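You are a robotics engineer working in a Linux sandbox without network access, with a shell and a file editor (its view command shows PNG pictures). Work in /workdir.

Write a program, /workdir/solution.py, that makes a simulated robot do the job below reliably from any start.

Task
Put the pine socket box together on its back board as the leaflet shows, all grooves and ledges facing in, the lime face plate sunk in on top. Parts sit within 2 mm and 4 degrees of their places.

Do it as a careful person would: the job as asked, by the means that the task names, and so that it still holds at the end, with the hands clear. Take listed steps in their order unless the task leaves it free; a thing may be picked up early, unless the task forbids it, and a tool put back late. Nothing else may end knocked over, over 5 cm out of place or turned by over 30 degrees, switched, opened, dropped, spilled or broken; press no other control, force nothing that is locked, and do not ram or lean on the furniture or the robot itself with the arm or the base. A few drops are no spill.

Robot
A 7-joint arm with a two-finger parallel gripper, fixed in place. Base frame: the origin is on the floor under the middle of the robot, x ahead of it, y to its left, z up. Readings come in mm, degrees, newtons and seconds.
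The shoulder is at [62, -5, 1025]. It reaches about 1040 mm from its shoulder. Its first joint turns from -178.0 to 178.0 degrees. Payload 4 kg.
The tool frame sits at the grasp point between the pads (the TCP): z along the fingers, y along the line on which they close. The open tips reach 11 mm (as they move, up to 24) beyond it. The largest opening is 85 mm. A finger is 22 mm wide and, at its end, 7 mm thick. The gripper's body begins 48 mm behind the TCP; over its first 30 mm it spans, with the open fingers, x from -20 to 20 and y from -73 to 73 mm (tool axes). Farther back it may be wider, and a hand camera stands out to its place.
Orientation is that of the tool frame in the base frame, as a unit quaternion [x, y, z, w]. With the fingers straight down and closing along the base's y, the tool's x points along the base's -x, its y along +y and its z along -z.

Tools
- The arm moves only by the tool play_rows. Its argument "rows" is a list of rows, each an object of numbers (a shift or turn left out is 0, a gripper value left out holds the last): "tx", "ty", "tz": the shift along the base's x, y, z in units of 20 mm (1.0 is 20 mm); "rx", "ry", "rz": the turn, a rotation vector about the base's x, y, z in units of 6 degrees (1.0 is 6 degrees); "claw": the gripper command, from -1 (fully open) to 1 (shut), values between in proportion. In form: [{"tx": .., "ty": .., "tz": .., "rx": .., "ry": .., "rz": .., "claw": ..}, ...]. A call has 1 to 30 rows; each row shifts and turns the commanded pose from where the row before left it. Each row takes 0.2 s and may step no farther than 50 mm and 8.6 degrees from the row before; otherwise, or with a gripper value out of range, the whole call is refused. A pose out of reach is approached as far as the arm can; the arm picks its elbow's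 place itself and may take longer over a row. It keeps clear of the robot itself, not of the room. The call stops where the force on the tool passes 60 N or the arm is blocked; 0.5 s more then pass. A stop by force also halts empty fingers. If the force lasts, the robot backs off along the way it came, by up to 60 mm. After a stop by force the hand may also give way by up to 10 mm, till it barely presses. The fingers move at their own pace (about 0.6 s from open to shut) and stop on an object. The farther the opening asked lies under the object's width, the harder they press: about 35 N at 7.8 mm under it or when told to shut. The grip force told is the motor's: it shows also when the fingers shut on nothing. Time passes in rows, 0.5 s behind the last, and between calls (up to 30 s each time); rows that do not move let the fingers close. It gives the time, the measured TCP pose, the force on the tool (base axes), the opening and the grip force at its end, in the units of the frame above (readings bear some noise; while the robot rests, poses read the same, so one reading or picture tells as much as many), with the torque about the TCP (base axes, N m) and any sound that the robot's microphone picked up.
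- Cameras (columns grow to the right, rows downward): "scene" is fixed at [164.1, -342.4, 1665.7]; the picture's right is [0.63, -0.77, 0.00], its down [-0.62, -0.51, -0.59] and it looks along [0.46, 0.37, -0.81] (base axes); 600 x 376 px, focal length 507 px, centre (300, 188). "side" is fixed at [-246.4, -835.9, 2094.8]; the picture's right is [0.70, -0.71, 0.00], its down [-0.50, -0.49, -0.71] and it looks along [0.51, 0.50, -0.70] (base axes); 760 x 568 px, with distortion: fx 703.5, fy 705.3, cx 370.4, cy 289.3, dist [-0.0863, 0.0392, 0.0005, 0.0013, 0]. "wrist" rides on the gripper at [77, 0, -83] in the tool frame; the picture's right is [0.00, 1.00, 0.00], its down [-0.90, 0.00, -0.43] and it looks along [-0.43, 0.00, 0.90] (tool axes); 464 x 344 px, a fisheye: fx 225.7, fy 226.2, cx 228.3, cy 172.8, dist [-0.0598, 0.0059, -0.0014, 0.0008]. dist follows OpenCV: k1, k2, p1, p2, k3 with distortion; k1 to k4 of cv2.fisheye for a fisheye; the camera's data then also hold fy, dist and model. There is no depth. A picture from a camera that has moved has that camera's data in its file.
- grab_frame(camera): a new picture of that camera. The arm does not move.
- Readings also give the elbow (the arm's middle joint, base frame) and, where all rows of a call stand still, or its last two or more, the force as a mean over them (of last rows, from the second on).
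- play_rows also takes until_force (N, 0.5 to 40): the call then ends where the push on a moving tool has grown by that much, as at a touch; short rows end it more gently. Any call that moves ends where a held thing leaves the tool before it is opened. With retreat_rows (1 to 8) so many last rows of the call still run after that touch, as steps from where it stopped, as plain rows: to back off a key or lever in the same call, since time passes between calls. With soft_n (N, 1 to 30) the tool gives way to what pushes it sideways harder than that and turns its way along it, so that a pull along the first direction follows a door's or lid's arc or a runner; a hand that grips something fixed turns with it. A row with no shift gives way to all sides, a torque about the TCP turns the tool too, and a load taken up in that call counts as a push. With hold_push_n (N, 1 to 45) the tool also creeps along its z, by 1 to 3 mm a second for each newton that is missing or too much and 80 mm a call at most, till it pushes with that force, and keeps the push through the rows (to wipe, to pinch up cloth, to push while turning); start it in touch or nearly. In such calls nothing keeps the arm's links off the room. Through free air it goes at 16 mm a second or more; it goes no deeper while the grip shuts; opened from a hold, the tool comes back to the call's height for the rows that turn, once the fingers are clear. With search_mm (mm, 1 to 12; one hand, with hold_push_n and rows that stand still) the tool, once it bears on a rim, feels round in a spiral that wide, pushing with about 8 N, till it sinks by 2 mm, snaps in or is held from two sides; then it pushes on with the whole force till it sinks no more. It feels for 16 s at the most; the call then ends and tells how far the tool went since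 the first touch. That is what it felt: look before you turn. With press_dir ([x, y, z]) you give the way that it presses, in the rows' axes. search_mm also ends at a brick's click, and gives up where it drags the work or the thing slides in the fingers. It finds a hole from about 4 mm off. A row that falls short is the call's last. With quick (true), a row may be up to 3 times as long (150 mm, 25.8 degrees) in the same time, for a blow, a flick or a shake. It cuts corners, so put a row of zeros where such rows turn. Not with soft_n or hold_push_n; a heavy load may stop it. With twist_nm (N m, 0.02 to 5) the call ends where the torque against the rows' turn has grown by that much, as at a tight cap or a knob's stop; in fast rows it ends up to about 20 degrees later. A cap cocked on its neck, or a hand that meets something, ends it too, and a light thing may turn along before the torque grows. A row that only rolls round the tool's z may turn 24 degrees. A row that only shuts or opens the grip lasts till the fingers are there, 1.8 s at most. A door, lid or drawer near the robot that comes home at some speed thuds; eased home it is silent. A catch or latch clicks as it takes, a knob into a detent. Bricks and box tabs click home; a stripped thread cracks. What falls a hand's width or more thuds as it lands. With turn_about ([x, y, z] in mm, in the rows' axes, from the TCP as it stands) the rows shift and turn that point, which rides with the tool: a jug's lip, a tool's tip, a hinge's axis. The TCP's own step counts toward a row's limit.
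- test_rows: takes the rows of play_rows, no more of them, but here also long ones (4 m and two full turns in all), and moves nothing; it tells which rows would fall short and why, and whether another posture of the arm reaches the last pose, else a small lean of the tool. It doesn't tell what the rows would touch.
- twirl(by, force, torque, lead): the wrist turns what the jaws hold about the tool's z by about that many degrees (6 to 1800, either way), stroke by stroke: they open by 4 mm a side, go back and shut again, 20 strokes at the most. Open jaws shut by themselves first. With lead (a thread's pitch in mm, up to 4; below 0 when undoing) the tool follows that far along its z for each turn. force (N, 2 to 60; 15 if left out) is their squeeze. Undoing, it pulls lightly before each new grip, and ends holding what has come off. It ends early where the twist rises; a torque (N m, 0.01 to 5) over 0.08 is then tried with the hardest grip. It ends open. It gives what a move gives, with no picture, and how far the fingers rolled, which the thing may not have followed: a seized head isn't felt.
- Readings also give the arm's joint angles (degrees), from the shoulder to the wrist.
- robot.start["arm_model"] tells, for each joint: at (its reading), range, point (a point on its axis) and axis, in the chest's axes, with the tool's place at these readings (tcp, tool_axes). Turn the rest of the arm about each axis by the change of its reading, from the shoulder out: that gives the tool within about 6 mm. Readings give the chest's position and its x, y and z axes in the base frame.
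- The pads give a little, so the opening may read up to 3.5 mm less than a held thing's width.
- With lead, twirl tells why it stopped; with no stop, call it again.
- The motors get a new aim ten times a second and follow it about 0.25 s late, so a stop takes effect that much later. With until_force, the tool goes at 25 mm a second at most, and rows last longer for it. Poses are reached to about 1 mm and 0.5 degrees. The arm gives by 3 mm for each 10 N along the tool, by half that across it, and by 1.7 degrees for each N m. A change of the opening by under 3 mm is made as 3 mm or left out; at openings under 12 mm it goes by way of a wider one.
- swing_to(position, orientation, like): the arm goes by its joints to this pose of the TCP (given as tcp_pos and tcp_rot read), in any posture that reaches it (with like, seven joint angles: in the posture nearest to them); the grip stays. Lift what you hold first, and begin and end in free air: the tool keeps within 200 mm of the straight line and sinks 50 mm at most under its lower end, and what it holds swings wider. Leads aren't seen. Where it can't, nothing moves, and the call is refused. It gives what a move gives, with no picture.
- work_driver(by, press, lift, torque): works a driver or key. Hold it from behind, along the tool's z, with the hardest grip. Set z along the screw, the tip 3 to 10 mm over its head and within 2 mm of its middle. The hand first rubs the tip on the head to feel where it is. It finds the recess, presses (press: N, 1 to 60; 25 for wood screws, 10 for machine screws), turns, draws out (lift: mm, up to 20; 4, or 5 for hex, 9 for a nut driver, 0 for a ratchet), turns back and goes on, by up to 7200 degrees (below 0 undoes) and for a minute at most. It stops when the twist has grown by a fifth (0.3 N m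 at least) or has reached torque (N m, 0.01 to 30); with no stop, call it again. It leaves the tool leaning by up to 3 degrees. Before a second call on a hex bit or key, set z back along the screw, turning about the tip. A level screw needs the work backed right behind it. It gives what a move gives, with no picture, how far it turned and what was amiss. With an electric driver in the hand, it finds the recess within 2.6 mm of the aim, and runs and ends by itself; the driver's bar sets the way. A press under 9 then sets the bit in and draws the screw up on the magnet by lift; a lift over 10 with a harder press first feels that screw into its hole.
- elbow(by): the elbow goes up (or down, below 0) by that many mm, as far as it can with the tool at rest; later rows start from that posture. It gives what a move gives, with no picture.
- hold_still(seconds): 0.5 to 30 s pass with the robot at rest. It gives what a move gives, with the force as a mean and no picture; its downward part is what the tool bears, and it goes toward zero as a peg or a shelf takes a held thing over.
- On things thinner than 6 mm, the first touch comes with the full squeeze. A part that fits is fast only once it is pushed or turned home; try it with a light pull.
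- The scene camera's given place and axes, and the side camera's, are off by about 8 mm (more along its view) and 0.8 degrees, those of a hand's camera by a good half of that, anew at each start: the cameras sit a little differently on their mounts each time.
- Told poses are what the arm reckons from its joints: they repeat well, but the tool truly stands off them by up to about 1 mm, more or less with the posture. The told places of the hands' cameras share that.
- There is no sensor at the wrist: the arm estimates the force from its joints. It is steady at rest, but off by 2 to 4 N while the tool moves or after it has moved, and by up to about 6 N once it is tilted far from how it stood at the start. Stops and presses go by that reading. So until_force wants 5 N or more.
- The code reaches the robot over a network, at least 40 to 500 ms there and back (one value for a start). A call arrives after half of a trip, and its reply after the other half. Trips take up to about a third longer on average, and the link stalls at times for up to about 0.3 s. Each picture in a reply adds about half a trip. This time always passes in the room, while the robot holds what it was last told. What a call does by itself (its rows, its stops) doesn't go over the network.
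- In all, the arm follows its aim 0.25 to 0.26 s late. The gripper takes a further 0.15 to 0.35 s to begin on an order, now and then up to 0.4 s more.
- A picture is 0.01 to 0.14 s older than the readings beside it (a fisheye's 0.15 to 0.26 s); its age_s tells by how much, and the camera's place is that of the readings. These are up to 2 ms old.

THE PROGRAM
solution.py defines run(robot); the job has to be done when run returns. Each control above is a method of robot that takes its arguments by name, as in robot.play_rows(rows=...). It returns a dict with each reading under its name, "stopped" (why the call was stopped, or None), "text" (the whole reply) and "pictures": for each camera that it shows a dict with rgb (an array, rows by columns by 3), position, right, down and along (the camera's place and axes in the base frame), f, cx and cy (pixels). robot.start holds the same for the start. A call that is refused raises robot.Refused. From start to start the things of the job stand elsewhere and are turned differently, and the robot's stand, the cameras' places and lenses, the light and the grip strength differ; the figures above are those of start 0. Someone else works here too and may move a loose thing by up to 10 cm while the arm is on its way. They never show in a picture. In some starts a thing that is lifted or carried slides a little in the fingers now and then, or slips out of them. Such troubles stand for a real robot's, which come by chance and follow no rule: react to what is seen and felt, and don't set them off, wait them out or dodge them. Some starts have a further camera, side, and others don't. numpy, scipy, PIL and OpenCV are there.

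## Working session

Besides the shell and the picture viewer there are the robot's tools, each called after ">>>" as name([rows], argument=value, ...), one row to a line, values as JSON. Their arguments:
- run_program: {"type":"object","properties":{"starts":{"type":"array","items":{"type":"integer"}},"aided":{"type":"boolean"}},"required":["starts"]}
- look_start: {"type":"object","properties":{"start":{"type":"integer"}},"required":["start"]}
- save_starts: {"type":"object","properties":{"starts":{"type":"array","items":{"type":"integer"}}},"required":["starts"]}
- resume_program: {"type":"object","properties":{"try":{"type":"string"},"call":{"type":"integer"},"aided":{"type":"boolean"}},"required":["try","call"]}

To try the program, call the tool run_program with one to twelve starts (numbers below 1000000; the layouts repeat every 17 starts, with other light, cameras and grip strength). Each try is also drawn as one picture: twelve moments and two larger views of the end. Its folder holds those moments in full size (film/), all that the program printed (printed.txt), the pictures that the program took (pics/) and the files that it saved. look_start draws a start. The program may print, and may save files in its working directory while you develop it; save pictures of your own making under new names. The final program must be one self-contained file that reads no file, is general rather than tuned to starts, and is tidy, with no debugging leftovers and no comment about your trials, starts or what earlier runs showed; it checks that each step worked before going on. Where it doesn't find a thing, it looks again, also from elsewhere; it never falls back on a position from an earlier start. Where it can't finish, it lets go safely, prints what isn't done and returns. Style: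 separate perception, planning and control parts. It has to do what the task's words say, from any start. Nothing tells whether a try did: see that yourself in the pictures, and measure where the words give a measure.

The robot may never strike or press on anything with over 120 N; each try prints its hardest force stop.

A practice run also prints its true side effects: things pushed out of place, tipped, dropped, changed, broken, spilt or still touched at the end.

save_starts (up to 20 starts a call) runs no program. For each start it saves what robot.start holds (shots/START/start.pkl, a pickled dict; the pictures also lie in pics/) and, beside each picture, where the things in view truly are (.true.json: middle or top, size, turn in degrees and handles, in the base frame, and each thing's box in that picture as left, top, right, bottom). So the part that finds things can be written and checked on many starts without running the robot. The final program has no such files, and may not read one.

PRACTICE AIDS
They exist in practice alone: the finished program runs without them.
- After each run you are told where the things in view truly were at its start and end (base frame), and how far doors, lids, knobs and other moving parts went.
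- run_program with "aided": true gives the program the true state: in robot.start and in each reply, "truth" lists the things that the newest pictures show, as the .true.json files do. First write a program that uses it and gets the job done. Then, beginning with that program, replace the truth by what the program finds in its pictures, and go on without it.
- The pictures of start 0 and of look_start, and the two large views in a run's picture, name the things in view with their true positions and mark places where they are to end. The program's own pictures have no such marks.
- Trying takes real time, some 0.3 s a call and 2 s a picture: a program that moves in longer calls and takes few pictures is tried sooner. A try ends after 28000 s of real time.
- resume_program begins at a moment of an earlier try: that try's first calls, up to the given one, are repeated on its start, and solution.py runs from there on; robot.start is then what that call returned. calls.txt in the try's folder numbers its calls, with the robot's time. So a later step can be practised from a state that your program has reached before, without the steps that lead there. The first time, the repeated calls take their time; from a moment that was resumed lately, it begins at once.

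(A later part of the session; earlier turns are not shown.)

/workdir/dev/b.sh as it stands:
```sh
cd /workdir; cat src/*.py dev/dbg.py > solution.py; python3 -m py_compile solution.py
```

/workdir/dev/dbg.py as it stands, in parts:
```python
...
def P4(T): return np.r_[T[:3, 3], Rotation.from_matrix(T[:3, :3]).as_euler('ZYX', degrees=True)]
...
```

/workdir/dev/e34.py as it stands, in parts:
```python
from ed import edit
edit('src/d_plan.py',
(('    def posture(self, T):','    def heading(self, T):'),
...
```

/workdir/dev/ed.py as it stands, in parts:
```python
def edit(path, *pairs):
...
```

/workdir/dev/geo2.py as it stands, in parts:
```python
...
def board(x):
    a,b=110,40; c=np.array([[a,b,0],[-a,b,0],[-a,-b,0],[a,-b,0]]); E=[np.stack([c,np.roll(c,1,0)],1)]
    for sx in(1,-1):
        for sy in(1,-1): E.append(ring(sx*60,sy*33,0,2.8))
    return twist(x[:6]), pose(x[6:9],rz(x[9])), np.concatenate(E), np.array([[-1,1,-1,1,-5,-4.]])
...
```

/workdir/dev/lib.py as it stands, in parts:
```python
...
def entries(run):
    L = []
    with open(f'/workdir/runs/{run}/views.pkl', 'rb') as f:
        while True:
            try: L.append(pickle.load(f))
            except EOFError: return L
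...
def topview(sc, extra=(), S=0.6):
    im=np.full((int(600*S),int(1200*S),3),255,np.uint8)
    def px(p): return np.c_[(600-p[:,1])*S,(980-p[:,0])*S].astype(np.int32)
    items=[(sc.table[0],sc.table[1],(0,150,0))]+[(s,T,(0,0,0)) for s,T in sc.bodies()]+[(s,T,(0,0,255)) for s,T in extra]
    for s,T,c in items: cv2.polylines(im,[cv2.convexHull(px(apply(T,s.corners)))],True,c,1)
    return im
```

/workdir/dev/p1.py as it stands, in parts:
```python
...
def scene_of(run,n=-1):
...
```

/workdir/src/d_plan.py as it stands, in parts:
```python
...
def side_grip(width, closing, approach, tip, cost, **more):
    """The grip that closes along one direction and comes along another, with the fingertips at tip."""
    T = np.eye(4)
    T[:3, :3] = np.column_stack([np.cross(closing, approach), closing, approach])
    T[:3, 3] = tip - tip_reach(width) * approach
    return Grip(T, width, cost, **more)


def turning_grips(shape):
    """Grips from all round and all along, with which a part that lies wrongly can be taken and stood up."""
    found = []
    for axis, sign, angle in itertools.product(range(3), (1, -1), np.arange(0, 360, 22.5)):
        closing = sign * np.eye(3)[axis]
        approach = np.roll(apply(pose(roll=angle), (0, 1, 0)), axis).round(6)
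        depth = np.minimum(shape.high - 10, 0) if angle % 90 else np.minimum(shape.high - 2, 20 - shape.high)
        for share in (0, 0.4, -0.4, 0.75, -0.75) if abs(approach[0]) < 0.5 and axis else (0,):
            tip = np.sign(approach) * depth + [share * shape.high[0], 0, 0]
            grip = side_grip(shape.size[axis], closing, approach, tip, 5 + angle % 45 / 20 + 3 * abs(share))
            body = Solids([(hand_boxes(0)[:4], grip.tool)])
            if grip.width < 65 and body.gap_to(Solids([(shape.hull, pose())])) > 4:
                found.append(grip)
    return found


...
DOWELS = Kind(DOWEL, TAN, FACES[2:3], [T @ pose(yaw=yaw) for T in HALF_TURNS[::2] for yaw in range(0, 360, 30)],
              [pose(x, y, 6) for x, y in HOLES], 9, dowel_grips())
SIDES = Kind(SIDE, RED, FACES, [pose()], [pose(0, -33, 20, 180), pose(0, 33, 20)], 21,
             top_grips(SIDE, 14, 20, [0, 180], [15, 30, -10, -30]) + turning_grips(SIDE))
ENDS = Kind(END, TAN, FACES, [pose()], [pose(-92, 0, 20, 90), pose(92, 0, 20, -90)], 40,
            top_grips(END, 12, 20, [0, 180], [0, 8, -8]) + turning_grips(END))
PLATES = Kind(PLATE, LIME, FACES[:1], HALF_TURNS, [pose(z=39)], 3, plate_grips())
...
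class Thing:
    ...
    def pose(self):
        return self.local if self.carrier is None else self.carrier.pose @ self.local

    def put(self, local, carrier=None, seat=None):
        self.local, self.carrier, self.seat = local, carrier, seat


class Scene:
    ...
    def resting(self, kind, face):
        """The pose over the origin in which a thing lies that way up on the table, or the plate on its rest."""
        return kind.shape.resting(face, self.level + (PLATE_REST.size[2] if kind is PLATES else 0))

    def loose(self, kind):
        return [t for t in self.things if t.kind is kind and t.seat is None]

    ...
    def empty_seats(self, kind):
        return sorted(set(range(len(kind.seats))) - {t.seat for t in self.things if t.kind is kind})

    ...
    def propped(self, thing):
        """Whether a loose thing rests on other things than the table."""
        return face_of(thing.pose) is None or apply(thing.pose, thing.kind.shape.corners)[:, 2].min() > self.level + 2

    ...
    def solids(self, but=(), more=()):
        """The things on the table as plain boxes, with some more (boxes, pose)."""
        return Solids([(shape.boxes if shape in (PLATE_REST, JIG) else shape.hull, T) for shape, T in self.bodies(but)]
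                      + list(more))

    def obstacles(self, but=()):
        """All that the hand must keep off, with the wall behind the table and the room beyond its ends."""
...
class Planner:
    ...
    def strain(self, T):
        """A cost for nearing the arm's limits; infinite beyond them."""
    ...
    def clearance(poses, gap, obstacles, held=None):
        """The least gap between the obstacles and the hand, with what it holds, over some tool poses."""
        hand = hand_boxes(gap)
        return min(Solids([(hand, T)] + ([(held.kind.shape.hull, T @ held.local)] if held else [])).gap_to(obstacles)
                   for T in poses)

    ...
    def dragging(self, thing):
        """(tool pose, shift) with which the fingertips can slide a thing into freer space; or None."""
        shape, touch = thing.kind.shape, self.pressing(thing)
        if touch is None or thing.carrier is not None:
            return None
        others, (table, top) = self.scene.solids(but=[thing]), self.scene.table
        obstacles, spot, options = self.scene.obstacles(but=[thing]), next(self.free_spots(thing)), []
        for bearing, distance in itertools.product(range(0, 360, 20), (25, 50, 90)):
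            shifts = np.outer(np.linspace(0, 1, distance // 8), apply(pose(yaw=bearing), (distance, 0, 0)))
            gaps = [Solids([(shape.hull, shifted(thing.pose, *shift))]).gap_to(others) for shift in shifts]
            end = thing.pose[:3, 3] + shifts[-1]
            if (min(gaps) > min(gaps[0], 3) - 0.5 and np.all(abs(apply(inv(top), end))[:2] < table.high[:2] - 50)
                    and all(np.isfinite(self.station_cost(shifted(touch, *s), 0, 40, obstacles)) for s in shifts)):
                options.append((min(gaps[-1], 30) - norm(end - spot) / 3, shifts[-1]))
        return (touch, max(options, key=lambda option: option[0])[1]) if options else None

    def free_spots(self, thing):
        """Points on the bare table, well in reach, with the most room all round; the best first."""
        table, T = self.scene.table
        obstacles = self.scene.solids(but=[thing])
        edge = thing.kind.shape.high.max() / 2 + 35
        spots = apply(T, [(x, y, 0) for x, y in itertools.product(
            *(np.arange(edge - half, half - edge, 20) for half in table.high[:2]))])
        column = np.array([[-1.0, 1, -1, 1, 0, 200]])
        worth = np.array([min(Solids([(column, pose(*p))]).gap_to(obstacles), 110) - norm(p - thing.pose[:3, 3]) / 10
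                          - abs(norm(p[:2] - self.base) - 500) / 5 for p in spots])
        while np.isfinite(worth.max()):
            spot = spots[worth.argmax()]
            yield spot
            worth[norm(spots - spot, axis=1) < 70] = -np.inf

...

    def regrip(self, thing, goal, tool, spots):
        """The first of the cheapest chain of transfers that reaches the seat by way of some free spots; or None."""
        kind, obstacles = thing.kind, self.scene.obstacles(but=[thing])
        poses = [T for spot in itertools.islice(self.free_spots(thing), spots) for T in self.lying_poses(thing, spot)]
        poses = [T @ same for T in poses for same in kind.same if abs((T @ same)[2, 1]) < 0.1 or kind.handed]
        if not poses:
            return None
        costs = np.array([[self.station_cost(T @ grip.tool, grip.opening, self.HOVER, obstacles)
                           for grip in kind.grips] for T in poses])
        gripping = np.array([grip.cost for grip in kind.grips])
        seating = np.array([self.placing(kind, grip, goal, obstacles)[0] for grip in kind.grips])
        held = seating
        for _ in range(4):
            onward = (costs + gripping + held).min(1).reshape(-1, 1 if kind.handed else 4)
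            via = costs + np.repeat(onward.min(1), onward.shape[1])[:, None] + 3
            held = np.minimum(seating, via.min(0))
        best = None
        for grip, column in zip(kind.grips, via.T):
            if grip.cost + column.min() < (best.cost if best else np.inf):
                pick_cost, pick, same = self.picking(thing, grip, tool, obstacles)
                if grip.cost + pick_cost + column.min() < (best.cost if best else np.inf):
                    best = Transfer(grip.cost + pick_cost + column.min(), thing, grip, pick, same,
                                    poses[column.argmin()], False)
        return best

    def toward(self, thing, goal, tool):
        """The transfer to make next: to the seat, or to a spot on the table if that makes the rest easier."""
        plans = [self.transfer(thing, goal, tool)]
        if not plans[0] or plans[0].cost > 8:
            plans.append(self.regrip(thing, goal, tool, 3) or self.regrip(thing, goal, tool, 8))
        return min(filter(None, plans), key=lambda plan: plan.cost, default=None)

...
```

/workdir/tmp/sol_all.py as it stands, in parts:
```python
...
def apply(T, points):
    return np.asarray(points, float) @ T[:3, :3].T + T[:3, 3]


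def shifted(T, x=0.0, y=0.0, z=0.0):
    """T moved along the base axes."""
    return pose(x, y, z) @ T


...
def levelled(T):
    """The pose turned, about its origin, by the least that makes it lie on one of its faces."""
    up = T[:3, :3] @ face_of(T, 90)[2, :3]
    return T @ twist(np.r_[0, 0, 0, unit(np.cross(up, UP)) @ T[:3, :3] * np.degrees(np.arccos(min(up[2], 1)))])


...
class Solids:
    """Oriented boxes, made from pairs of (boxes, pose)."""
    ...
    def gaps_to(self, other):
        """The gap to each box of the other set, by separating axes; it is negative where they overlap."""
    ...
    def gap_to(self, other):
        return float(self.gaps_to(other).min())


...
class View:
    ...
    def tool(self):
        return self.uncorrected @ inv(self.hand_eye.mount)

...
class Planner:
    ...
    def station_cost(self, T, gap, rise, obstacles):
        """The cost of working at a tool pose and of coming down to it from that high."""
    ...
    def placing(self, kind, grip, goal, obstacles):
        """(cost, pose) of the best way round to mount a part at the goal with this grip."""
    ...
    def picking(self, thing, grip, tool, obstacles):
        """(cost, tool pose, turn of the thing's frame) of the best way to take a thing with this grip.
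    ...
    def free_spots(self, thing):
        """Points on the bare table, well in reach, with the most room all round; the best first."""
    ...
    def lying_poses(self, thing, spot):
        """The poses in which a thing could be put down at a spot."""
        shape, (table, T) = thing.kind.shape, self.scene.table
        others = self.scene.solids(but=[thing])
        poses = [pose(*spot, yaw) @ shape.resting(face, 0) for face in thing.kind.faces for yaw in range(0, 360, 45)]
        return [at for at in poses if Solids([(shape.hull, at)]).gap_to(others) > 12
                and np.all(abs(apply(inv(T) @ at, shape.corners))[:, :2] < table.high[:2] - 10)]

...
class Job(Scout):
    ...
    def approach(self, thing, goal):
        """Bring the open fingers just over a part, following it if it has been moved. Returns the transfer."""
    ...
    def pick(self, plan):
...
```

View /workdir/runs/034_start7/film.png

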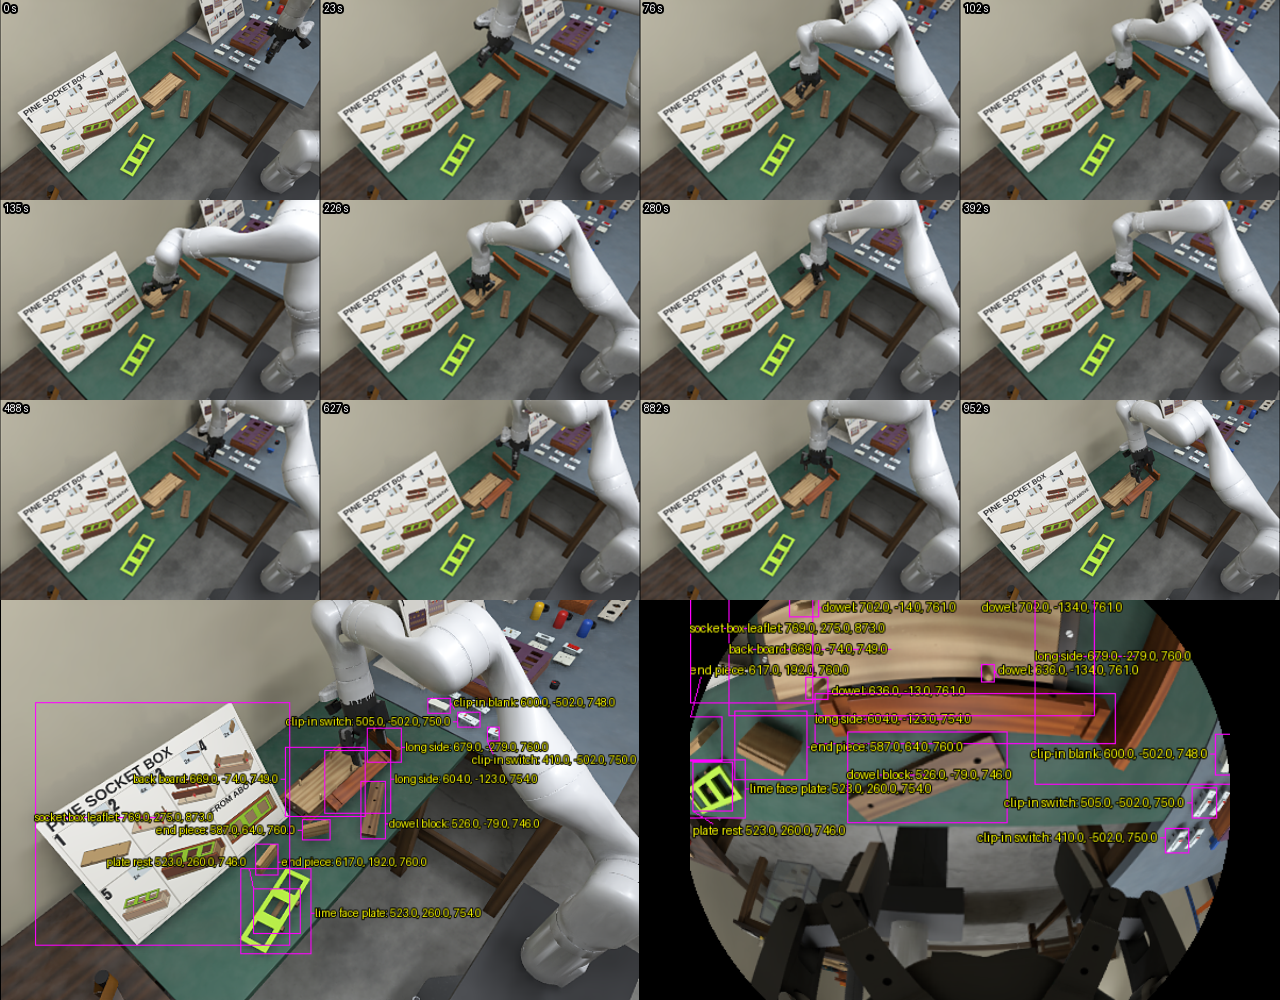

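```bash
cd /workdir/dev; ls -t | head -40; grep -l "Planner(" *.py; cat $(grep -l "Planner(" *.py | xargs ls -t | head -1) | head -40
```

```text
h3.py
e35.py
e34.py
t9.py
h2.py
br.sh
t5.py
h1.py
dbg.py
e28.py
d2.py
s4.py
d1.py
zo.py
s3.py
s2.py
s1.py
z.py
ev.sh
p3.py
p2.py
lib.py
p1.py
t4.py
crop.py
sum.py
t3.py
t2.py
t1.py
ed.py
m14.py
m13.py
show.py
e10.py
m11.py
m10.py
m8.py
m12.py
m7.py
m9.py
m10.py
m7.py
p1.py
t1.py
# planner on the last scene of some runs
from lib import *
import time
K={k.name:k for k in (BLOCKS,DOWELS,SIDES,ENDS,PLATES)}
def scene_of(run,n=-1):
    e=entries(run)[n]; st=pickle.load(open(sorted(glob.glob('/workdir/shots/*/start.pkl'))[0],'rb'))
    cand=[p for p in glob.glob('/workdir/shots/*/start.pkl') if int(p.split('/')[-2])%17==int(run.split('start')[1])%17]
    if cand: st=pickle.load(open(cand[0],'rb'))
    sc=Scene(); b=e['board']; sc.board=Thing(None,b); sc.leaflet=e['leaflet']; V=load(run); sc.table=find_table(V[:16],b[2,3]-15)
    for name,T,seat,held in e['things']:
        t=Thing(K[name],T,None,seat); sc.things.append(t)
        if name=='face plate': sc.plate_rest=PLATE_REST.resting(T,sc.level)
    return sc,Planner(st,sc),e
if __name__=='__main__':
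  for run in sys.argv[1:]:
    sc,pl,e=scene_of(run)
    for t in sc.loose(SIDES):
        t0=time.time(); p=pl.toward(t,sc.board.pose@SIDES.seats[sc.empty_seats(SIDES)[0]],e['tool']); t1=time.time(); d=pl.dragging(t)
        print(run,P4(t.pose),'plan',p and (round(p.cost,1),p.grip.width,p.final,P4(p.pick@pose(pitch=180)),P4(p.goal)),f'{t1-t0:.1f}s drag',d and (P4(d[0]@pose(pitch=180)),d[1]),f'{time.time()-t1:.1f}s')
```

```bash
cd /workdir/dev; cat > p4.py <<'EOF'
from p1 import *
for n in (53,59,71,-1):
    sc,pl,e=scene_of('034_start7',n)
    if n==53: sc,pl,e=scene_of('034_start7',52)
    if n==59: sc,pl,e=scene_of('034_start7',58)
    if n==71: sc,pl,e=scene_of('034_start7',70)
    t=[t for t in sc.loose(SIDES) if sc.propped(t)][0]
    t0=time.time(); p=pl.toward(t,sc.board.pose@SIDES.seats[1],e['tool']); t1=time.time()
    print(n,P4(t.pose),'plan',p and (round(p.cost,1),p.grip.width,p.final,P4(p.pick@pose(pitch=180)),P4(p.goal)),f'{t1-t0:.1f}s',len(SIDES.grips))
    if not p:
        ob=sc.obstacles([t]); R=[]
        for g in SIDES.grips:
            T=t.pose@g.tool
            if T[2,2]<-0.6: R.append((round(pl.clearance([T,shifted(T,z=30)],g.opening,ob),1),round(pl.strain(T),1),g.width,g.cost,g.tool[:3,3].round().tolist()))
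        print(sorted(R,reverse=True)[:4])
EOF
python3 p4.py; cat > e36.py <<'EOF'
from ed import edit
edit('src/d_plan.py',
('''        for share in (0, 0.4, -0.4, 0.75, -0.75) if abs(approach[0]) < 0.5 and axis else (0,):
            tip = np.sign(approach) * depth + [share * shape.high[0], 0, 0]
            grip = side_grip(shape.size[axis], closing, approach, tip, 5 + angle % 45 / 20 + 3 * abs(share))
''','''        shares = (0, 0.4, -0.4, 0.75, -0.75) if abs(approach[0]) < 0.5 and axis else (0,)
        for share, short in itertools.product(shares, (0, 4.5) if abs(approach[1]) == 1 else (0,)):
            tip = np.sign(approach) * (depth - short) + [share * shape.high[0], 0, 0]
            grip = side_grip(shape.size[axis], closing, approach, tip, 5 + angle % 45 / 20 + 3 * abs(share) + short)
'''))
EOF
python3 e36.py; python3 p4.py
```

```text
53 [ 595.95  -77.39  752.75   93.11    0.1  -106.42] plan None 3.0s 192
[(4.3, np.float64(1.1), np.float64(40.0), np.float64(7.325), [35.0, -24.0, 0.0]), (4.3, np.float64(0.3), np.float64(40.0), np.float64(7.325), [35.0, -24.0, 0.0]), (4.2, np.float64(2.6), np.float64(40.0), np.float64(6.125), [9.0, -24.0, 0.0]), (4.2, np.float64(2.0), np.float64(40.0), np.float64(6.125), [9.0, -24.0, 0.0])]
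59 [ 599.1  -102.07  752.7    89.99    0.06 -107.11] plan None 2.8s 192
[(4.0, np.float64(0.8), np.float64(40.0), np.float64(8.375), [-91.0, -24.0, 0.0]), (4.0, np.float64(0.0), np.float64(40.0), np.float64(8.375), [-91.0, -24.0, 0.0]), (3.9, np.float64(3.0), np.float64(40.0), np.float64(8.375), [-74.0, -24.0, 0.0]), (3.9, np.float64(2.7), np.float64(40.0), np.float64(8.375), [-74.0, -24.0, 0.0])]
71 [ 602.18 -102.86  753.18   89.76    0.14 -109.22] plan None 2.8s 192
[(3.4, np.float64(1.0), np.float64(40.0), np.float64(8.375), [-91.0, -24.0, 0.0]), (3.4, np.float64(0.0), np.float64(40.0), np.float64(8.375), [-91.0, -24.0, 0.0]), (3.3, inf, np.float64(40.0), np.float64(8.375), [-74.0, -24.0, 0.0]), (3.3, inf, np.float64(40.0), np.float64(8.375), [-74.0, -24.0, 0.0])]
-1 [ 602.52 -123.79  753.86   89.19   -0.23 -108.52] plan None 2.9s 192
[(4.6, np.float64(2.4), np.float64(40.0), np.float64(8.375), [91.0, -24.0, 0.0]), (4.6, np.float64(1.5), np.float64(40.0), np.float64(8.375), [91.0, -24.0, 0.0]), (4.5, np.float64(1.7), np.float64(40.0), np.float64(8.375), [74.0, -24.0, 0.0]), (4.5, np.float64(0.7), np.float64(40.0), np.float64(8.375), [74.0, -24.0, 0.0])]
53 [ 595.95  -77.39  752.75   93.11    0.1  -106.42] plan None 2.9s 212
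[(5.1, inf, np.float64(40.0), np.float64(10.7), [44.0, -22.0, 0.0]), (5.1, inf, np.float64(40.0), np.float64(10.7), [44.0, -22.0, 0.0]), (5.0, inf, np.float64(40.0), np.float64(11.75), [82.0, -22.0, 0.0]), (5.0, inf, np.float64(40.0), np.float64(11.75), [82.0, -22.0, 0.0])]
59 [ 599.1  -102.07  752.7    89.99    0.06 -107.11] plan None 2.9s 212
[(4.8, inf, np.float64(40.0), np.float64(11.75), [-82.0, -22.0, 0.0]), (4.8, inf, np.float64(40.0), np.float64(11.75), [-82.0, -22.0, 0.0]), (4.6, inf, np.float64(40.0), np.float64(10.7), [44.0, -22.0, 0.0]), (4.6, inf, np.float64(40.0), np.float64(10.7), [44.0, -22.0, 0.0])]
71 [ 602.18 -102.86  753.18   89.76    0.14 -109.22] plan None 2.9s 212
[(4.1, inf, np.float64(40.0), np.float64(11.75), [-82.0, -22.0, 0.0]), (4.1, inf, np.float64(40.0), np.float64(11.75), [-82.0, -22.0, 0.0]), (3.8, inf, np.float64(40.0), np.float64(10.7), [44.0, -22.0, 0.0]), (3.8, inf, np.float64(40.0), np.float64(10.7), [44.0, -22.0, 0.0])]
-1 [ 602.52 -123.79  753.86   89.19   -0.23 -108.52] plan None 3.2s 212
[(5.3, inf, np.float64(40.0), np.float64(11.75), [82.0, -22.0, 0.0]), (5.3, inf, np.float64(40.0), np.float64(11.75), [82.0, -22.0, 0.0]), (4.7, inf, np.float64(40.0), np.float64(11.75), [-82.0, -22.0, 0.0]), (4.7, inf, np.float64(40.0), np.float64(11.75), [-82.0, -22.0, 0.0])]
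```

```bash
cd /workdir/dev; cat > p5.py <<'EOF'
from p1 import *
import sol_all
sc,pl,e=scene_of('034_start7',52)
thing=[t for t in sc.loose(SIDES) if sc.propped(t)][0]; kind=SIDES; self=pl
print(sc.table[0].high,P4(sc.table[1]),pl.base)
for seat in (0,1):
  goal=sc.board.pose@SIDES.seats[seat]
  obstacles=sc.obstacles(but=[thing])
  spots=list(itertools.islice(self.free_spots(thing),8)); print([s[:2].round().tolist() for s in spots],[len(self.lying_poses(thing,s)) for s in spots])
  poses=[T for spot in spots for T in self.lying_poses(thing,spot)]
  costs=np.array([[self.station_cost(T@g.tool,g.opening,self.HOVER,obstacles) for g in kind.grips] for T in poses])
  seating=np.array([self.placing(kind,g,goal,obstacles)[0] for g in kind.grips])
  print('seating',np.isfinite(seating).sum())
  for T,c in zip(poses,costs): print(P4(T).round(),np.isfinite(c).sum(),np.isfinite(c+seating).sum(), sorted(set(int(g.width) for g,k in zip(kind.grips,c) if np.isfinite(k))))
  break
im=topview(sc); cv2.imwrite('../tmp/a.png',im)
EOF
python3 p5.py 2>&1 | cut -c1-200 | head -70
```

```text
[218. 472.   0.] [664.    32.   739.45   0.     0.     0.  ] [60.  0.]
[[536.0, -350.0], [536.0, 110.0], [556.0, -10.0], [536.0, -210.0], [616.0, -350.0], [576.0, -90.0], [636.0, 90.0], [596.0, -170.0]] [16, 16, 16, 16, 24, 0, 4, 0]
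seating 71
[ 536. -350.  849.    0.   90.    0.] 6 0 [14, 40]
[ 536. -350.  849.   45.   90.    0.] 4 0 [14, 40]
[ 536. -350.  849.   90.   90.    0.] 6 0 [14, 40]
[ 536. -350.  849.  135.   90.    0.] 4 0 [14, 40]
[ 536. -350.  849.  180.   90.    0.] 6 0 [14, 40]
[ 536. -350.  849. -135.   90.    0.] 4 0 [14, 40]
[ 536. -350.  849.  -90.   90.    0.] 6 0 [14, 40]
[ 536. -350.  849.  -45.   90.    0.] 4 0 [14, 40]
[ 536. -350.  849.    0.  -90.    0.] 6 1 [14, 40]
[ 536. -350.  849.   45.  -90.    0.] 4 0 [14, 40]
[ 536. -350.  849.   90.  -90.    0.] 6 0 [14, 40]
[ 536. -350.  849.  135.  -90.    0.] 4 0 [14, 40]
[ 536. -350.  849.  180.  -90.    0.] 6 0 [14, 40]
[ 536. -350.  849. -135.  -90.    0.] 4 1 [14, 40]
[ 536. -350.  849.  -90.  -90.    0.] 6 1 [14, 40]
[ 536. -350.  849.  -45.  -90.    0.] 4 0 [14, 40]
[536. 110. 849.   0.  90.   0.] 5 0 [14, 40]
[536. 110. 849.  45.  90.   0.] 6 0 [14, 40]
[536. 110. 849.  90.  90.   0.] 5 0 [14, 40]
[536. 110. 849. 135.  90.   0.] 6 0 [14, 40]
[536. 110. 849. 180.  90.   0.] 5 0 [14, 40]
[ 536.  110.  849. -135.   90.    0.] 6 0 [14, 40]
[536. 110. 849. -90.  90.   0.] 5 0 [14, 40]
[536. 110. 849. -45.  90.   0.] 6 0 [14, 40]
[536. 110. 849.   0. -90.   0.] 5 0 [14, 40]
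[536. 110. 849.  45. -90.   0.] 6 0 [14, 40]
[536. 110. 849.  90. -90.   0.] 5 1 [14, 40]
[536. 110. 849. 135. -90.   0.] 6 1 [14, 40]
[536. 110. 849. 180. -90.   0.] 5 0 [14, 40]
[ 536.  110.  849. -135.  -90.    0.] 6 0 [14, 40]
[536. 110. 849. -90. -90.   0.] 5 1 [14, 40]
[536. 110. 849. -45. -90.   0.] 6 1 [14, 40]
[556. -10. 849.   0.  90.   0.] 5 0 [14, 40]
[556. -10. 849.  45.  90.   0.] 6 0 [14, 40]
[556. -10. 849.  90.  90.   0.] 5 0 [14, 40]
[556. -10. 849. 135.  90.   0.] 6 0 [14, 40]
[556. -10. 849. 180.  90.   0.] 5 0 [14, 40]
[ 556.  -10.  849. -135.   90.    0.] 6 0 [14, 40]
[556. -10. 849. -90.  90.   0.] 5 0 [14, 40]
[556. -10. 849. -45.  90.   0.] 6 0 [14, 40]
[556. -10. 849.   0. -90.   0.] 5 0 [14, 40]
[556. -10. 849.  45. -90.   0.] 6 1 [14, 40]
[556. -10. 849.  90. -90.   0.] 5 1 [14, 40]
[556. -10. 849. 135. -90.   0.] 6 0 [14, 40]
[556. -10. 849. 180. -90.   0.] 5 0 [14, 40]
[ 556.  -10.  849. -135.  -90.    0.] 6 0 [14, 40]
[556. -10. 849. -90. -90.   0.] 5 1 [14, 40]
[556. -10. 849. -45. -90.   0.] 6 1 [14, 40]
[ 536. -210.  849.    0.   90.    0.] 6 0 [14, 40]
[ 536. -210.  849.   45.   90.    0.] 6 0 [14, 40]
[ 536. -210.  849.   90.   90.    0.] 6 0 [14, 40]
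[ 536. -210.  849.  135.   90.    0.] 6 0 [14, 40]
[ 536. -210.  849.  180.   90.    0.] 6 0 [14, 40]
[ 536. -210.  849. -135.   90.    0.] 6 0 [14, 40]
[ 536. -210.  849.  -90.   90.    0.] 6 0 [14, 40]
[ 536. -210.  849.  -45.   90.    0.] 6 0 [14, 40]
[ 536. -210.  849.    0.  -90.    0.] 6 0 [14, 40]
[ 536. -210.  849.   45.  -90.    0.] 6 1 [14, 40]
[ 536. -210.  849.   90.  -90.    0.] 6 1 [14, 40]
[ 536. -210.  849.  135.  -90.    0.] 6 0 [14, 40]
[ 536. -210.  849.  180.  -90.    0.] 6 0 [14, 40]
[ 536. -210.  849. -135.  -90.    0.] 6 1 [14, 40]
[ 536. -210.  849.  -90.  -90.    0.] 6 1 [14, 40]
[ 536. -210.  849.  -45.  -90.    0.] 6 0 [14, 40]
[ 616. -350.  759.    0.    0.    0.] 60 44 [14]
[ 616. -350.  759.  180.    0.    0.] 60 58 [14]
[ 616. -350.  746.    0.    0.   90.] 28 0 [40]
```

```bash
cd /workdir/dev; cat >> p5.py <<'EOF'
print('----')
def desc(g): return (int(g.width),g.tool[:3,1].round().tolist(),g.tool[:3,2].round(2).tolist(),round(g.tool[0,3]))
for k,g in enumerate(kind.grips):
    if g.width!=40: continue
    flat=[i for i,T in enumerate(poses) if abs(T[2,1])>0.9 and np.isfinite(costs[i,k])]
    end=[(round(P4(T)[4])) for i,T in enumerate(poses) if abs(T[2,0])>0.9 and np.isfinite(costs[i,k])]
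    pk=self.picking(thing,g,e['tool'],obstacles)[0]
    if end or np.isfinite(pk): print(desc(g),'flat',[P4(poses[i])[3:].round().tolist() for i in flat],'end',len(end),set(end),'pick',round(pk,1))
EOF
python3 p5.py 2>&1 | sed -n '/----/,$p' | cut -c1-200 | head -70
```

```text
----
(40, [0.0, 0.0, 1.0], [1.0, 0.0, 0.0], -112) flat [] end 30 {90} pick inf
(40, [0.0, 0.0, 1.0], [0.38, 0.92, 0.0], -9) flat [[0.0, 0.0, -90.0]] end 0 set() pick 2.6
(40, [0.0, 0.0, 1.0], [0.38, 0.92, 0.0], 35) flat [[0.0, 0.0, -90.0]] end 0 set() pick 1.7
(40, [0.0, 0.0, 1.0], [0.38, 0.92, 0.0], 74) flat [[0.0, 0.0, -90.0], [180.0, 0.0, -90.0]] end 0 set() pick 2.8
(40, [0.0, 0.0, 1.0], [0.38, 0.92, 0.0], -91) flat [[0.0, 0.0, -90.0]] end 0 set() pick 3.4
(40, [0.0, 0.0, 1.0], [-0.38, 0.92, 0.0], 9) flat [[180.0, 0.0, -90.0]] end 0 set() pick 4.1
(40, [0.0, 0.0, 1.0], [-0.38, 0.92, 0.0], 53) flat [[180.0, 0.0, -90.0]] end 0 set() pick 4.4
(40, [0.0, 0.0, 1.0], [-0.38, 0.92, 0.0], 91) flat [[180.0, 0.0, -90.0]] end 0 set() pick 3.5
(40, [0.0, 0.0, 1.0], [-0.71, 0.71, 0.0], 16) flat [] end 17 {-90} pick inf
(40, [0.0, 0.0, 1.0], [-1.0, 0.0, 0.0], 112) flat [] end 30 {-90} pick inf
(40, [0.0, 0.0, 1.0], [0.71, -0.71, 0.0], -16) flat [] end 17 {90} pick inf
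(40, [-0.0, -0.0, -1.0], [1.0, 0.0, 0.0], -112) flat [] end 30 {90} pick inf
(40, [-0.0, -0.0, -1.0], [0.71, 0.71, 0.0], -16) flat [] end 17 {90} pick inf
(40, [-0.0, -0.0, -1.0], [0.38, 0.92, 0.0], -9) flat [[0.0, 0.0, -90.0]] end 0 set() pick 3.4
(40, [-0.0, -0.0, -1.0], [0.38, 0.92, 0.0], 35) flat [[0.0, 0.0, -90.0]] end 0 set() pick 2.5
(40, [-0.0, -0.0, -1.0], [0.38, 0.92, 0.0], 74) flat [[0.0, 0.0, -90.0], [180.0, 0.0, -90.0]] end 0 set() pick 3.7
(40, [-0.0, -0.0, -1.0], [0.38, 0.92, 0.0], -91) flat [[0.0, 0.0, -90.0]] end 0 set() pick 4.2
(40, [-0.0, -0.0, -1.0], [-0.38, 0.92, 0.0], 9) flat [[180.0, 0.0, -90.0]] end 0 set() pick 3.4
(40, [-0.0, -0.0, -1.0], [-0.38, 0.92, 0.0], 53) flat [[180.0, 0.0, -90.0]] end 0 set() pick 3.7
(40, [-0.0, -0.0, -1.0], [-0.38, 0.92, 0.0], 91) flat [[180.0, 0.0, -90.0]] end 0 set() pick 2.7
(40, [-0.0, -0.0, -1.0], [-1.0, 0.0, 0.0], 112) flat [] end 30 {-90} pick inf
(40, [-0.0, -0.0, -1.0], [-0.71, -0.71, 0.0], 16) flat [] end 17 {-90} pick inf
```

```bash
cd /workdir/dev; cp -r ../src ../src_034; cat > e37.py <<'EOF'
from ed import edit
edit('src/d_plan.py',
(('    def free_spots(self, thing):','    def regrip('),
'''    def free_places(self, thing, turn):
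        """Poses on the bare table for a thing that is turned so, well in reach and with room all round; best first."""
        shape, (table, top) = thing.kind.shape, self.scene.table
        rest = shape.resting(shifted(turn, *-turn[:3, 3]), 0)
        spots = apply(top, list(itertools.product(*(np.arange(-half, half, 20) for half in table.high[:2]), [0])))
        copies = Solids([(shape.hull + np.repeat(spots @ rest[:3, :3], 2, axis=1), rest)])
        room = self.scene.solids(but=[thing]).gaps_to(copies)
        corners = apply(inv(top), spots[:, None] + apply(rest, shape.corners))
        rim = (table.high - abs(corners))[..., :2].min((1, 2))
        worth = (np.minimum(room, 80) + np.minimum(rim, 60) - norm(spots - thing.pose[:3, 3], axis=1) / 10
                 - abs(norm(spots[:, :2] - self.base, axis=1) - 510) / 4)
        worth[np.minimum(room, rim) < 12] = -np.inf
        while np.isfinite(worth.max()):
            spot = spots[worth.argmax()]
            yield shifted(rest, *spot)
            worth[norm(spots - spot, axis=1) < 90] = -np.inf

    def parking(self, thing):
        """A free pose on the table for the held thing, the same way up as it is held; or None."""
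        obstacles = self.scene.obstacles(but=[thing])
        places = [T for yaw in (0, 45, -45, 90, -90, 180)
                  for T in itertools.islice(self.free_places(thing, pose(yaw=yaw) @ levelled(thing.pose)), 3)]
        costs = [self.station_cost(T @ inv(thing.local), 45, self.HOVER, obstacles) + rank / 5
                 for rank, T in enumerate(places)]
        return places[np.argmin(costs)] if np.isfinite(costs).any() else None

'''),
('''        """The first of the cheapest chain of transfers that reaches the seat by way of some free spots; or None."""
''','''        """The first of the cheapest chain of transfers that reaches the seat by way of the table; or None.

        So many spots are tried for each way in which the thing can lie.
        """
'''),
('''        poses = [T for spot in itertools.islice(self.free_spots(thing), spots) for T in self.lying_poses(thing, spot)]
''','''        poses = [T for face, yaw in itertools.product(kind.faces, range(0, 360, 45))
                 for T in itertools.islice(self.free_places(thing, pose(yaw=yaw) @ face), spots)]
'''),
('self.regrip(thing, goal, tool, 3) or self.regrip(thing, goal, tool, 8)','self.regrip(thing, goal, tool, 2) or self.regrip(thing, goal, tool, 6)'),
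('''        obstacles, spot, options = self.scene.obstacles(but=[thing]), next(self.free_spots(thing)), []
''','''        obstacles, options = self.scene.obstacles(but=[thing]), []
        spot = next(self.free_places(thing, levelled(thing.pose)), top)[:3, 3]
'''))
EOF
python3 e37.py; python3 p4.py; cat > p6.py <<'EOF'
# planner chains from random fallen poses in recorded scenes
from p1 import *
rng=np.random.default_rng(int(sys.argv[1])); tot=0; bad=0
for run in sys.argv[2:]:
    E=entries(run)
    for kind in (SIDES,ENDS,DOWELS,PLATES):
        n=next((e['n'] for e in E if e['name']=='approach' and e['board'] is not None and (kind is DOWELS or sum(t[2] is not None for t in e['things'])>={SIDES:4,ENDS:6,PLATES:8}[kind])),None)
        sc,pl,e=scene_of(run,n); thing=sc.loose(kind)[0]; goal=sc.board.pose@kind.seats[sc.empty_seats(kind)[0]]
        for trial in range(2):
            while True:
                face=kind.faces[rng.integers(len(kind.faces))]
                if kind is SIDES and abs(face[2,0])>.5: continue
                T=pose(*(sc.board.pose[:2,3]+rng.uniform([-220,-300],[40,300])),0,rng.uniform(0,360))@kind.shape.resting(face,sc.level)
                if Solids([(kind.shape.hull,T)]).gap_to(sc.solids([thing]))>0 and np.all(abs(apply(inv(sc.table[1])@T,kind.shape.corners))[:,:2]<sc.table[0].high[:2]): break
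            thing.put(T); s=''; t0=time.time()
            for step in range(6):
                p=pl.toward(thing,goal,e['tool'])
                if p is None: s+=' NONE'+(' drag' if pl.dragging(thing) else ''); bad+=1; break
                s+=f' {p.cost:.0f}/w{p.grip.width:.0f}'
                if p.final: break
                thing.put(p.goal)
            else: s+=' LOOP'; bad+=1
            tot+=1; print(run,kind.name,P4(T).round(),s,f'{time.time()-t0:.0f}s',flush=True)
print(bad,'of',tot)
EOF
(OMP_NUM_THREADS=1 timeout 500 python3 p6.py 1 034_start0 034_start2 034_start4 034_start5 034_start6 > ../tmp/p6a.txt 2>&1 &); OMP_NUM_THREADS=1 timeout 500 python3 p6.py 2 034_start8 034_start9 034_start10 034_start11 033_start13 > ../tmp/p6b.txt 2>&1; sleep 20; cat ../tmp/p6a.txt ../tmp/p6b.txt
```

```text
53 [ 595.95  -77.39  752.75   93.11    0.1  -106.42] plan (np.float64(30.4), np.float64(40.0), False, array([589.71, -86.3 , 775.55,  99.78, -21.44, -17.68]), array([ 486.  , -300.  ,  746.45,   90.  ,    0.  ,  -90.  ])) 7.2s 212
59 [ 599.1  -102.07  752.7    89.99    0.06 -107.11] plan (np.float64(31.3), np.float64(40.0), False, array([592.12, -66.65, 775.37,  96.93, -21.4 , -18.42]), array([ 486.  , -300.  ,  746.45,   90.  ,    0.  ,  -90.  ])) 6.5s 212
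71 [ 602.18 -102.86  753.18   89.76    0.14 -109.22] plan (np.float64(31.7), np.float64(40.0), False, array([594.5 , -67.37, 775.52,  97.52, -21.04, -20.65]), array([ 486.  , -300.  ,  746.45,   90.  ,    0.  ,  -90.  ])) 6.5s 212
-1 [ 602.52 -123.79  753.86   89.19   -0.23 -108.52] plan (np.float64(32.1), np.float64(40.0), False, array([596.01, -49.88, 776.68,  96.7 , -21.5 , -19.96]), array([ 486.  , -300.  ,  746.45,   90.  ,    0.  ,  -90.  ])) 7.1s 212
034_start0 long side [583. -18. 760. -89.   0. 180.]  14/w14 6/w14 12s
034_start0 long side [ 560. -261.  747. -132.    0.  -90.]  33/w40 23/w40 14/w14 6/w14 26s
034_start0 end piece [ 550.  111.  746. -125.    0.   90.]  19/w61 11/w61 2/w12 21s
034_start0 end piece [540.   2. 770.  71.  90.   0.]  10/w12 2/w12 11s
034_start0 dowel [ 709. -179.  743.   92.   90.    0.]  13/w6 2s
034_start0 dowel [ 469. -170.  743.  -85.   90.    0.]  28/w30 13/w6 5s
034_start0 face plate [ 633. -247.  742.  135.    0.    0.]  7/w22 0s
034_start0 face plate [ 672. -250.  742.  -96.    0.    0.]  6/w22 0s
034_start2 long side [ 603. -134.  746.  -57.    0.   90.]  37/w40 28/w40 18/w14 10/w14 2/w14 39s
034_start2 long side [ 749. -180.  746. -176.    0.   90.]  41/w40 31/w40 18/w14 10/w14 2/w14 42s
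034_start2 end piece [ 577. -214.  745.  -93.    0.  -90.]  19/w61 11/w61 2/w12 26s
034_start2 end piece [ 680. -179.  759.  139.    0.    0.]  2/w12 0s
034_start2 dowel [ 505. -225.  742.   78.   90.    0.]  10/w6 2s
034_start2 dowel [608.   4. 742. -42.  90.   0.]  25/w6 12/w6 4s
034_start2 face plate [ 611. -224.  741.  -26.    0.    0.]  7/w22 0s
034_start2 face plate [ 664. -203.  741.   41.    0.    0.]  7/w22 0s
034_start4 long side [570. 228. 759.  20.   0. 180.]  22/w14 14/w14 6/w14 20s
034_start4 long side [ 624. -178.  759.  159.    0.    0.]  1/w14 0s
034_start4 end piece [ 483.  304.  759. -111.    0.    0.]  2/w12 0s
034_start4 end piece [ 706. -157.  745.  172.    0.  -90.]  19/w61 11/w61 2/w12 27s
034_start4 dowel [ 476.   11.  742. -130.   90.    0.]  14/w6 3s
034_start4 dowel [550. 318. 742. 146.  90.   0.]  NONE 6s
034_start4 face plate [ 705. -174.  741. -139.    0.    0.]  7/w22 0s
034_start4 face plate [ 585. -119.  741.  141.    0.    0.]  7/w22 0s
034_start5 long side [ 506. -224.  759.  -90.    0. -180.]  19/w14 10/w14 2/w14 24s
034_start5 long side [ 593. -272.  759.  133.    0.    0.]  3/w14 0s
034_start5 end piece [ 536.  -70.  770. -167.   90.    0.]  18/w12 10/w12 2/w12 25s
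034_start5 end piece [ 534. -129.  759.  -20.    0.    0.]  5/w12 2/w12 11s
034_start5 dowel [751. 271. 742.  15.  90.   0.]  NONE 4s
034_start5 dowel [715. 236. 742. -35.  90.   0.]  16/w6 2s
034_start5 face plate [ 712. -195.  741.  179.    0.    0.]  7/w22 0s
034_start5 face plate [ 688. -245.  741.  174.    0.    0.]  7/w22 0s
034_start6 long side [ 687. -404.  760.   13.    0.  180.]  20/w14 11/w14 3/w14 12s
034_start6 long side [538. 159. 747.  96.   0.  90.]  22/w40 12/w14 3/w14 12s
034_start8 long side [ 657. -278.  760. -144.    0.  180.]  14/w14 6/w14 8s
034_start8 long side [ 536. -271.  760.  158.    0.    0.]  1/w14 0s
034_start8 end piece [458. 111. 760. 109.   0.   0.]  3/w12 0s
034_start8 end piece [ 429. -168.  771.  160.  -90.    0.]  19/w12 10/w12 2/w12 21s
034_start8 dowel [ 418. -239.  743.  -99.   90.    0.]  14/w6 2s
034_start8 dowel [ 428. -148.  743.   85.   90.    0.]  13/w6 2s
034_start8 face plate [528. 146. 742. -80.   0.   0.]  7/w22 0s
034_start8 face plate [ 486. -371.  742.  -97.    0.    0.]  6/w22 0s
034_start9 long side [ 534. -264.  759.  -79.    0.  180.]  21/w14 10/w14 2/w14 15s
034_start9 long side [ 622. -188.  746.  -45.    0.  -90.]  37/w40 28/w40 18/w14 10/w14 2/w14 30s
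034_start9 end piece [ 552.  107.  770. -138.  -90.    0.]  18/w40 10/w12 2/w12 26s
034_start9 end piece [ 553. -242.  770.  -70.  -90.    0.]  16/w12 2/w12 14s
034_start9 dowel [597. 218. 742. -95.  90.   0.]  NONE 6s
034_start9 dowel [ 663. -368.  742.   70.   90.    0.]  27/w6 12/w6 5s
034_start9 face plate [ 679. -313.  741. -167.    0.    0.]  7/w22 0s
034_start9 face plate [ 668. -360.  741.   31.    0.    0.]  8/w22 0s
034_start10 long side [ 724. -174.  760.   90.    0.  180.]  23/w14 15/w14 7/w14 21s
034_start10 long side [530. 115. 760.  80.   0.   0.]  2/w14 0s
034_start10 end piece [ 534.  325.  770. -128.  -90.    0.]  18/w40 10/w12 2/w12 28s
034_start10 end piece [738. -95. 770.  48.  90.   0.]  18/w40 10/w12 2/w12 23s
034_start10 dowel [646. 105. 743. -72.  90.   0.]  29/w6 13/w6 5s
034_start10 dowel [696. 358. 743. -51.  90.   0.]  NONE drag 6s
034_start10 face plate [710. -96. 742.  -3.   0.   0.]  7/w22 0s
034_start10 face plate [ 601. -118.  742.  124.    0.    0.]  7/w22 0s
034_start11 long side [ 479.  152.  747. -100.    0.   90.]  45/w40 35/w14 27/w14 1/w14 32s
034_start11 long side [ 499.   69.  760.  -95.    0. -180.]  15/w14 6/w14 12s
034_start11 end piece [ 562. -308.  760. -165.    0. -180.]  29/w12 16/w12 2/w12 30s
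034_start11 end piece [478.  83. 760.  79.   0.   0.]  3/w12 0s
034_start11 dowel [532.  99. 743. 124.  90.   0.]  15/w6 2s
034_start11 dowel [ 501. -127.  743.  -88.   90.    0.]  37/w6 15/w6 4s
034_start11 face plate [ 393. -343.  742.  -97.    0.    0.]  7/w22 0s
034_start11 face plate [ 456. -285.  742.  141.    0.    0.]  7/w22 0s
033_start13 long side [ 741. -364.  761.  -27.    0.    0.]  4/w14 0s
033_start13 long side [ 619. -265.  761.  113.    0.    0.]  2/w14 0s
033_start13 end piece [ 539. -220.  761.  -83.    0.  180.]  19/w12 10/w12 2/w12 20s
033_start13 end piece [648. 145. 771.  87. -90.   0.]  10/w12 2/w12 11s
033_start13 dowel [531.  17. 744. -10.  90.   0.]  24/w6 12/w6 4s
033_start13 dowel [ 751. -228.  744.  -36.   90.    0.]  31/w6 12/w6 4s
033_start13 face plate [ 646. -270.  743.  -80.    0.    0.]  6/w22 0s
033_start13 face plate [550. 110. 743. -98.   0.   0.]  6/w22 0s
2 of 40
```

```bash
cd /workdir; pkill -f p6.py; grep -n "free_spots\|lying_poses" src/*.py; awk 'length>120' src/*.py; sh dev/b.sh; cat >> solution.py <<'EOF'
LIMIT=2700
CHAOS={'dowel':(0.04,1),'long side':(0.12,1),'end piece':(0.12,1),'face plate':(0.3,1)}
EOF
```

```text
(no output)
```

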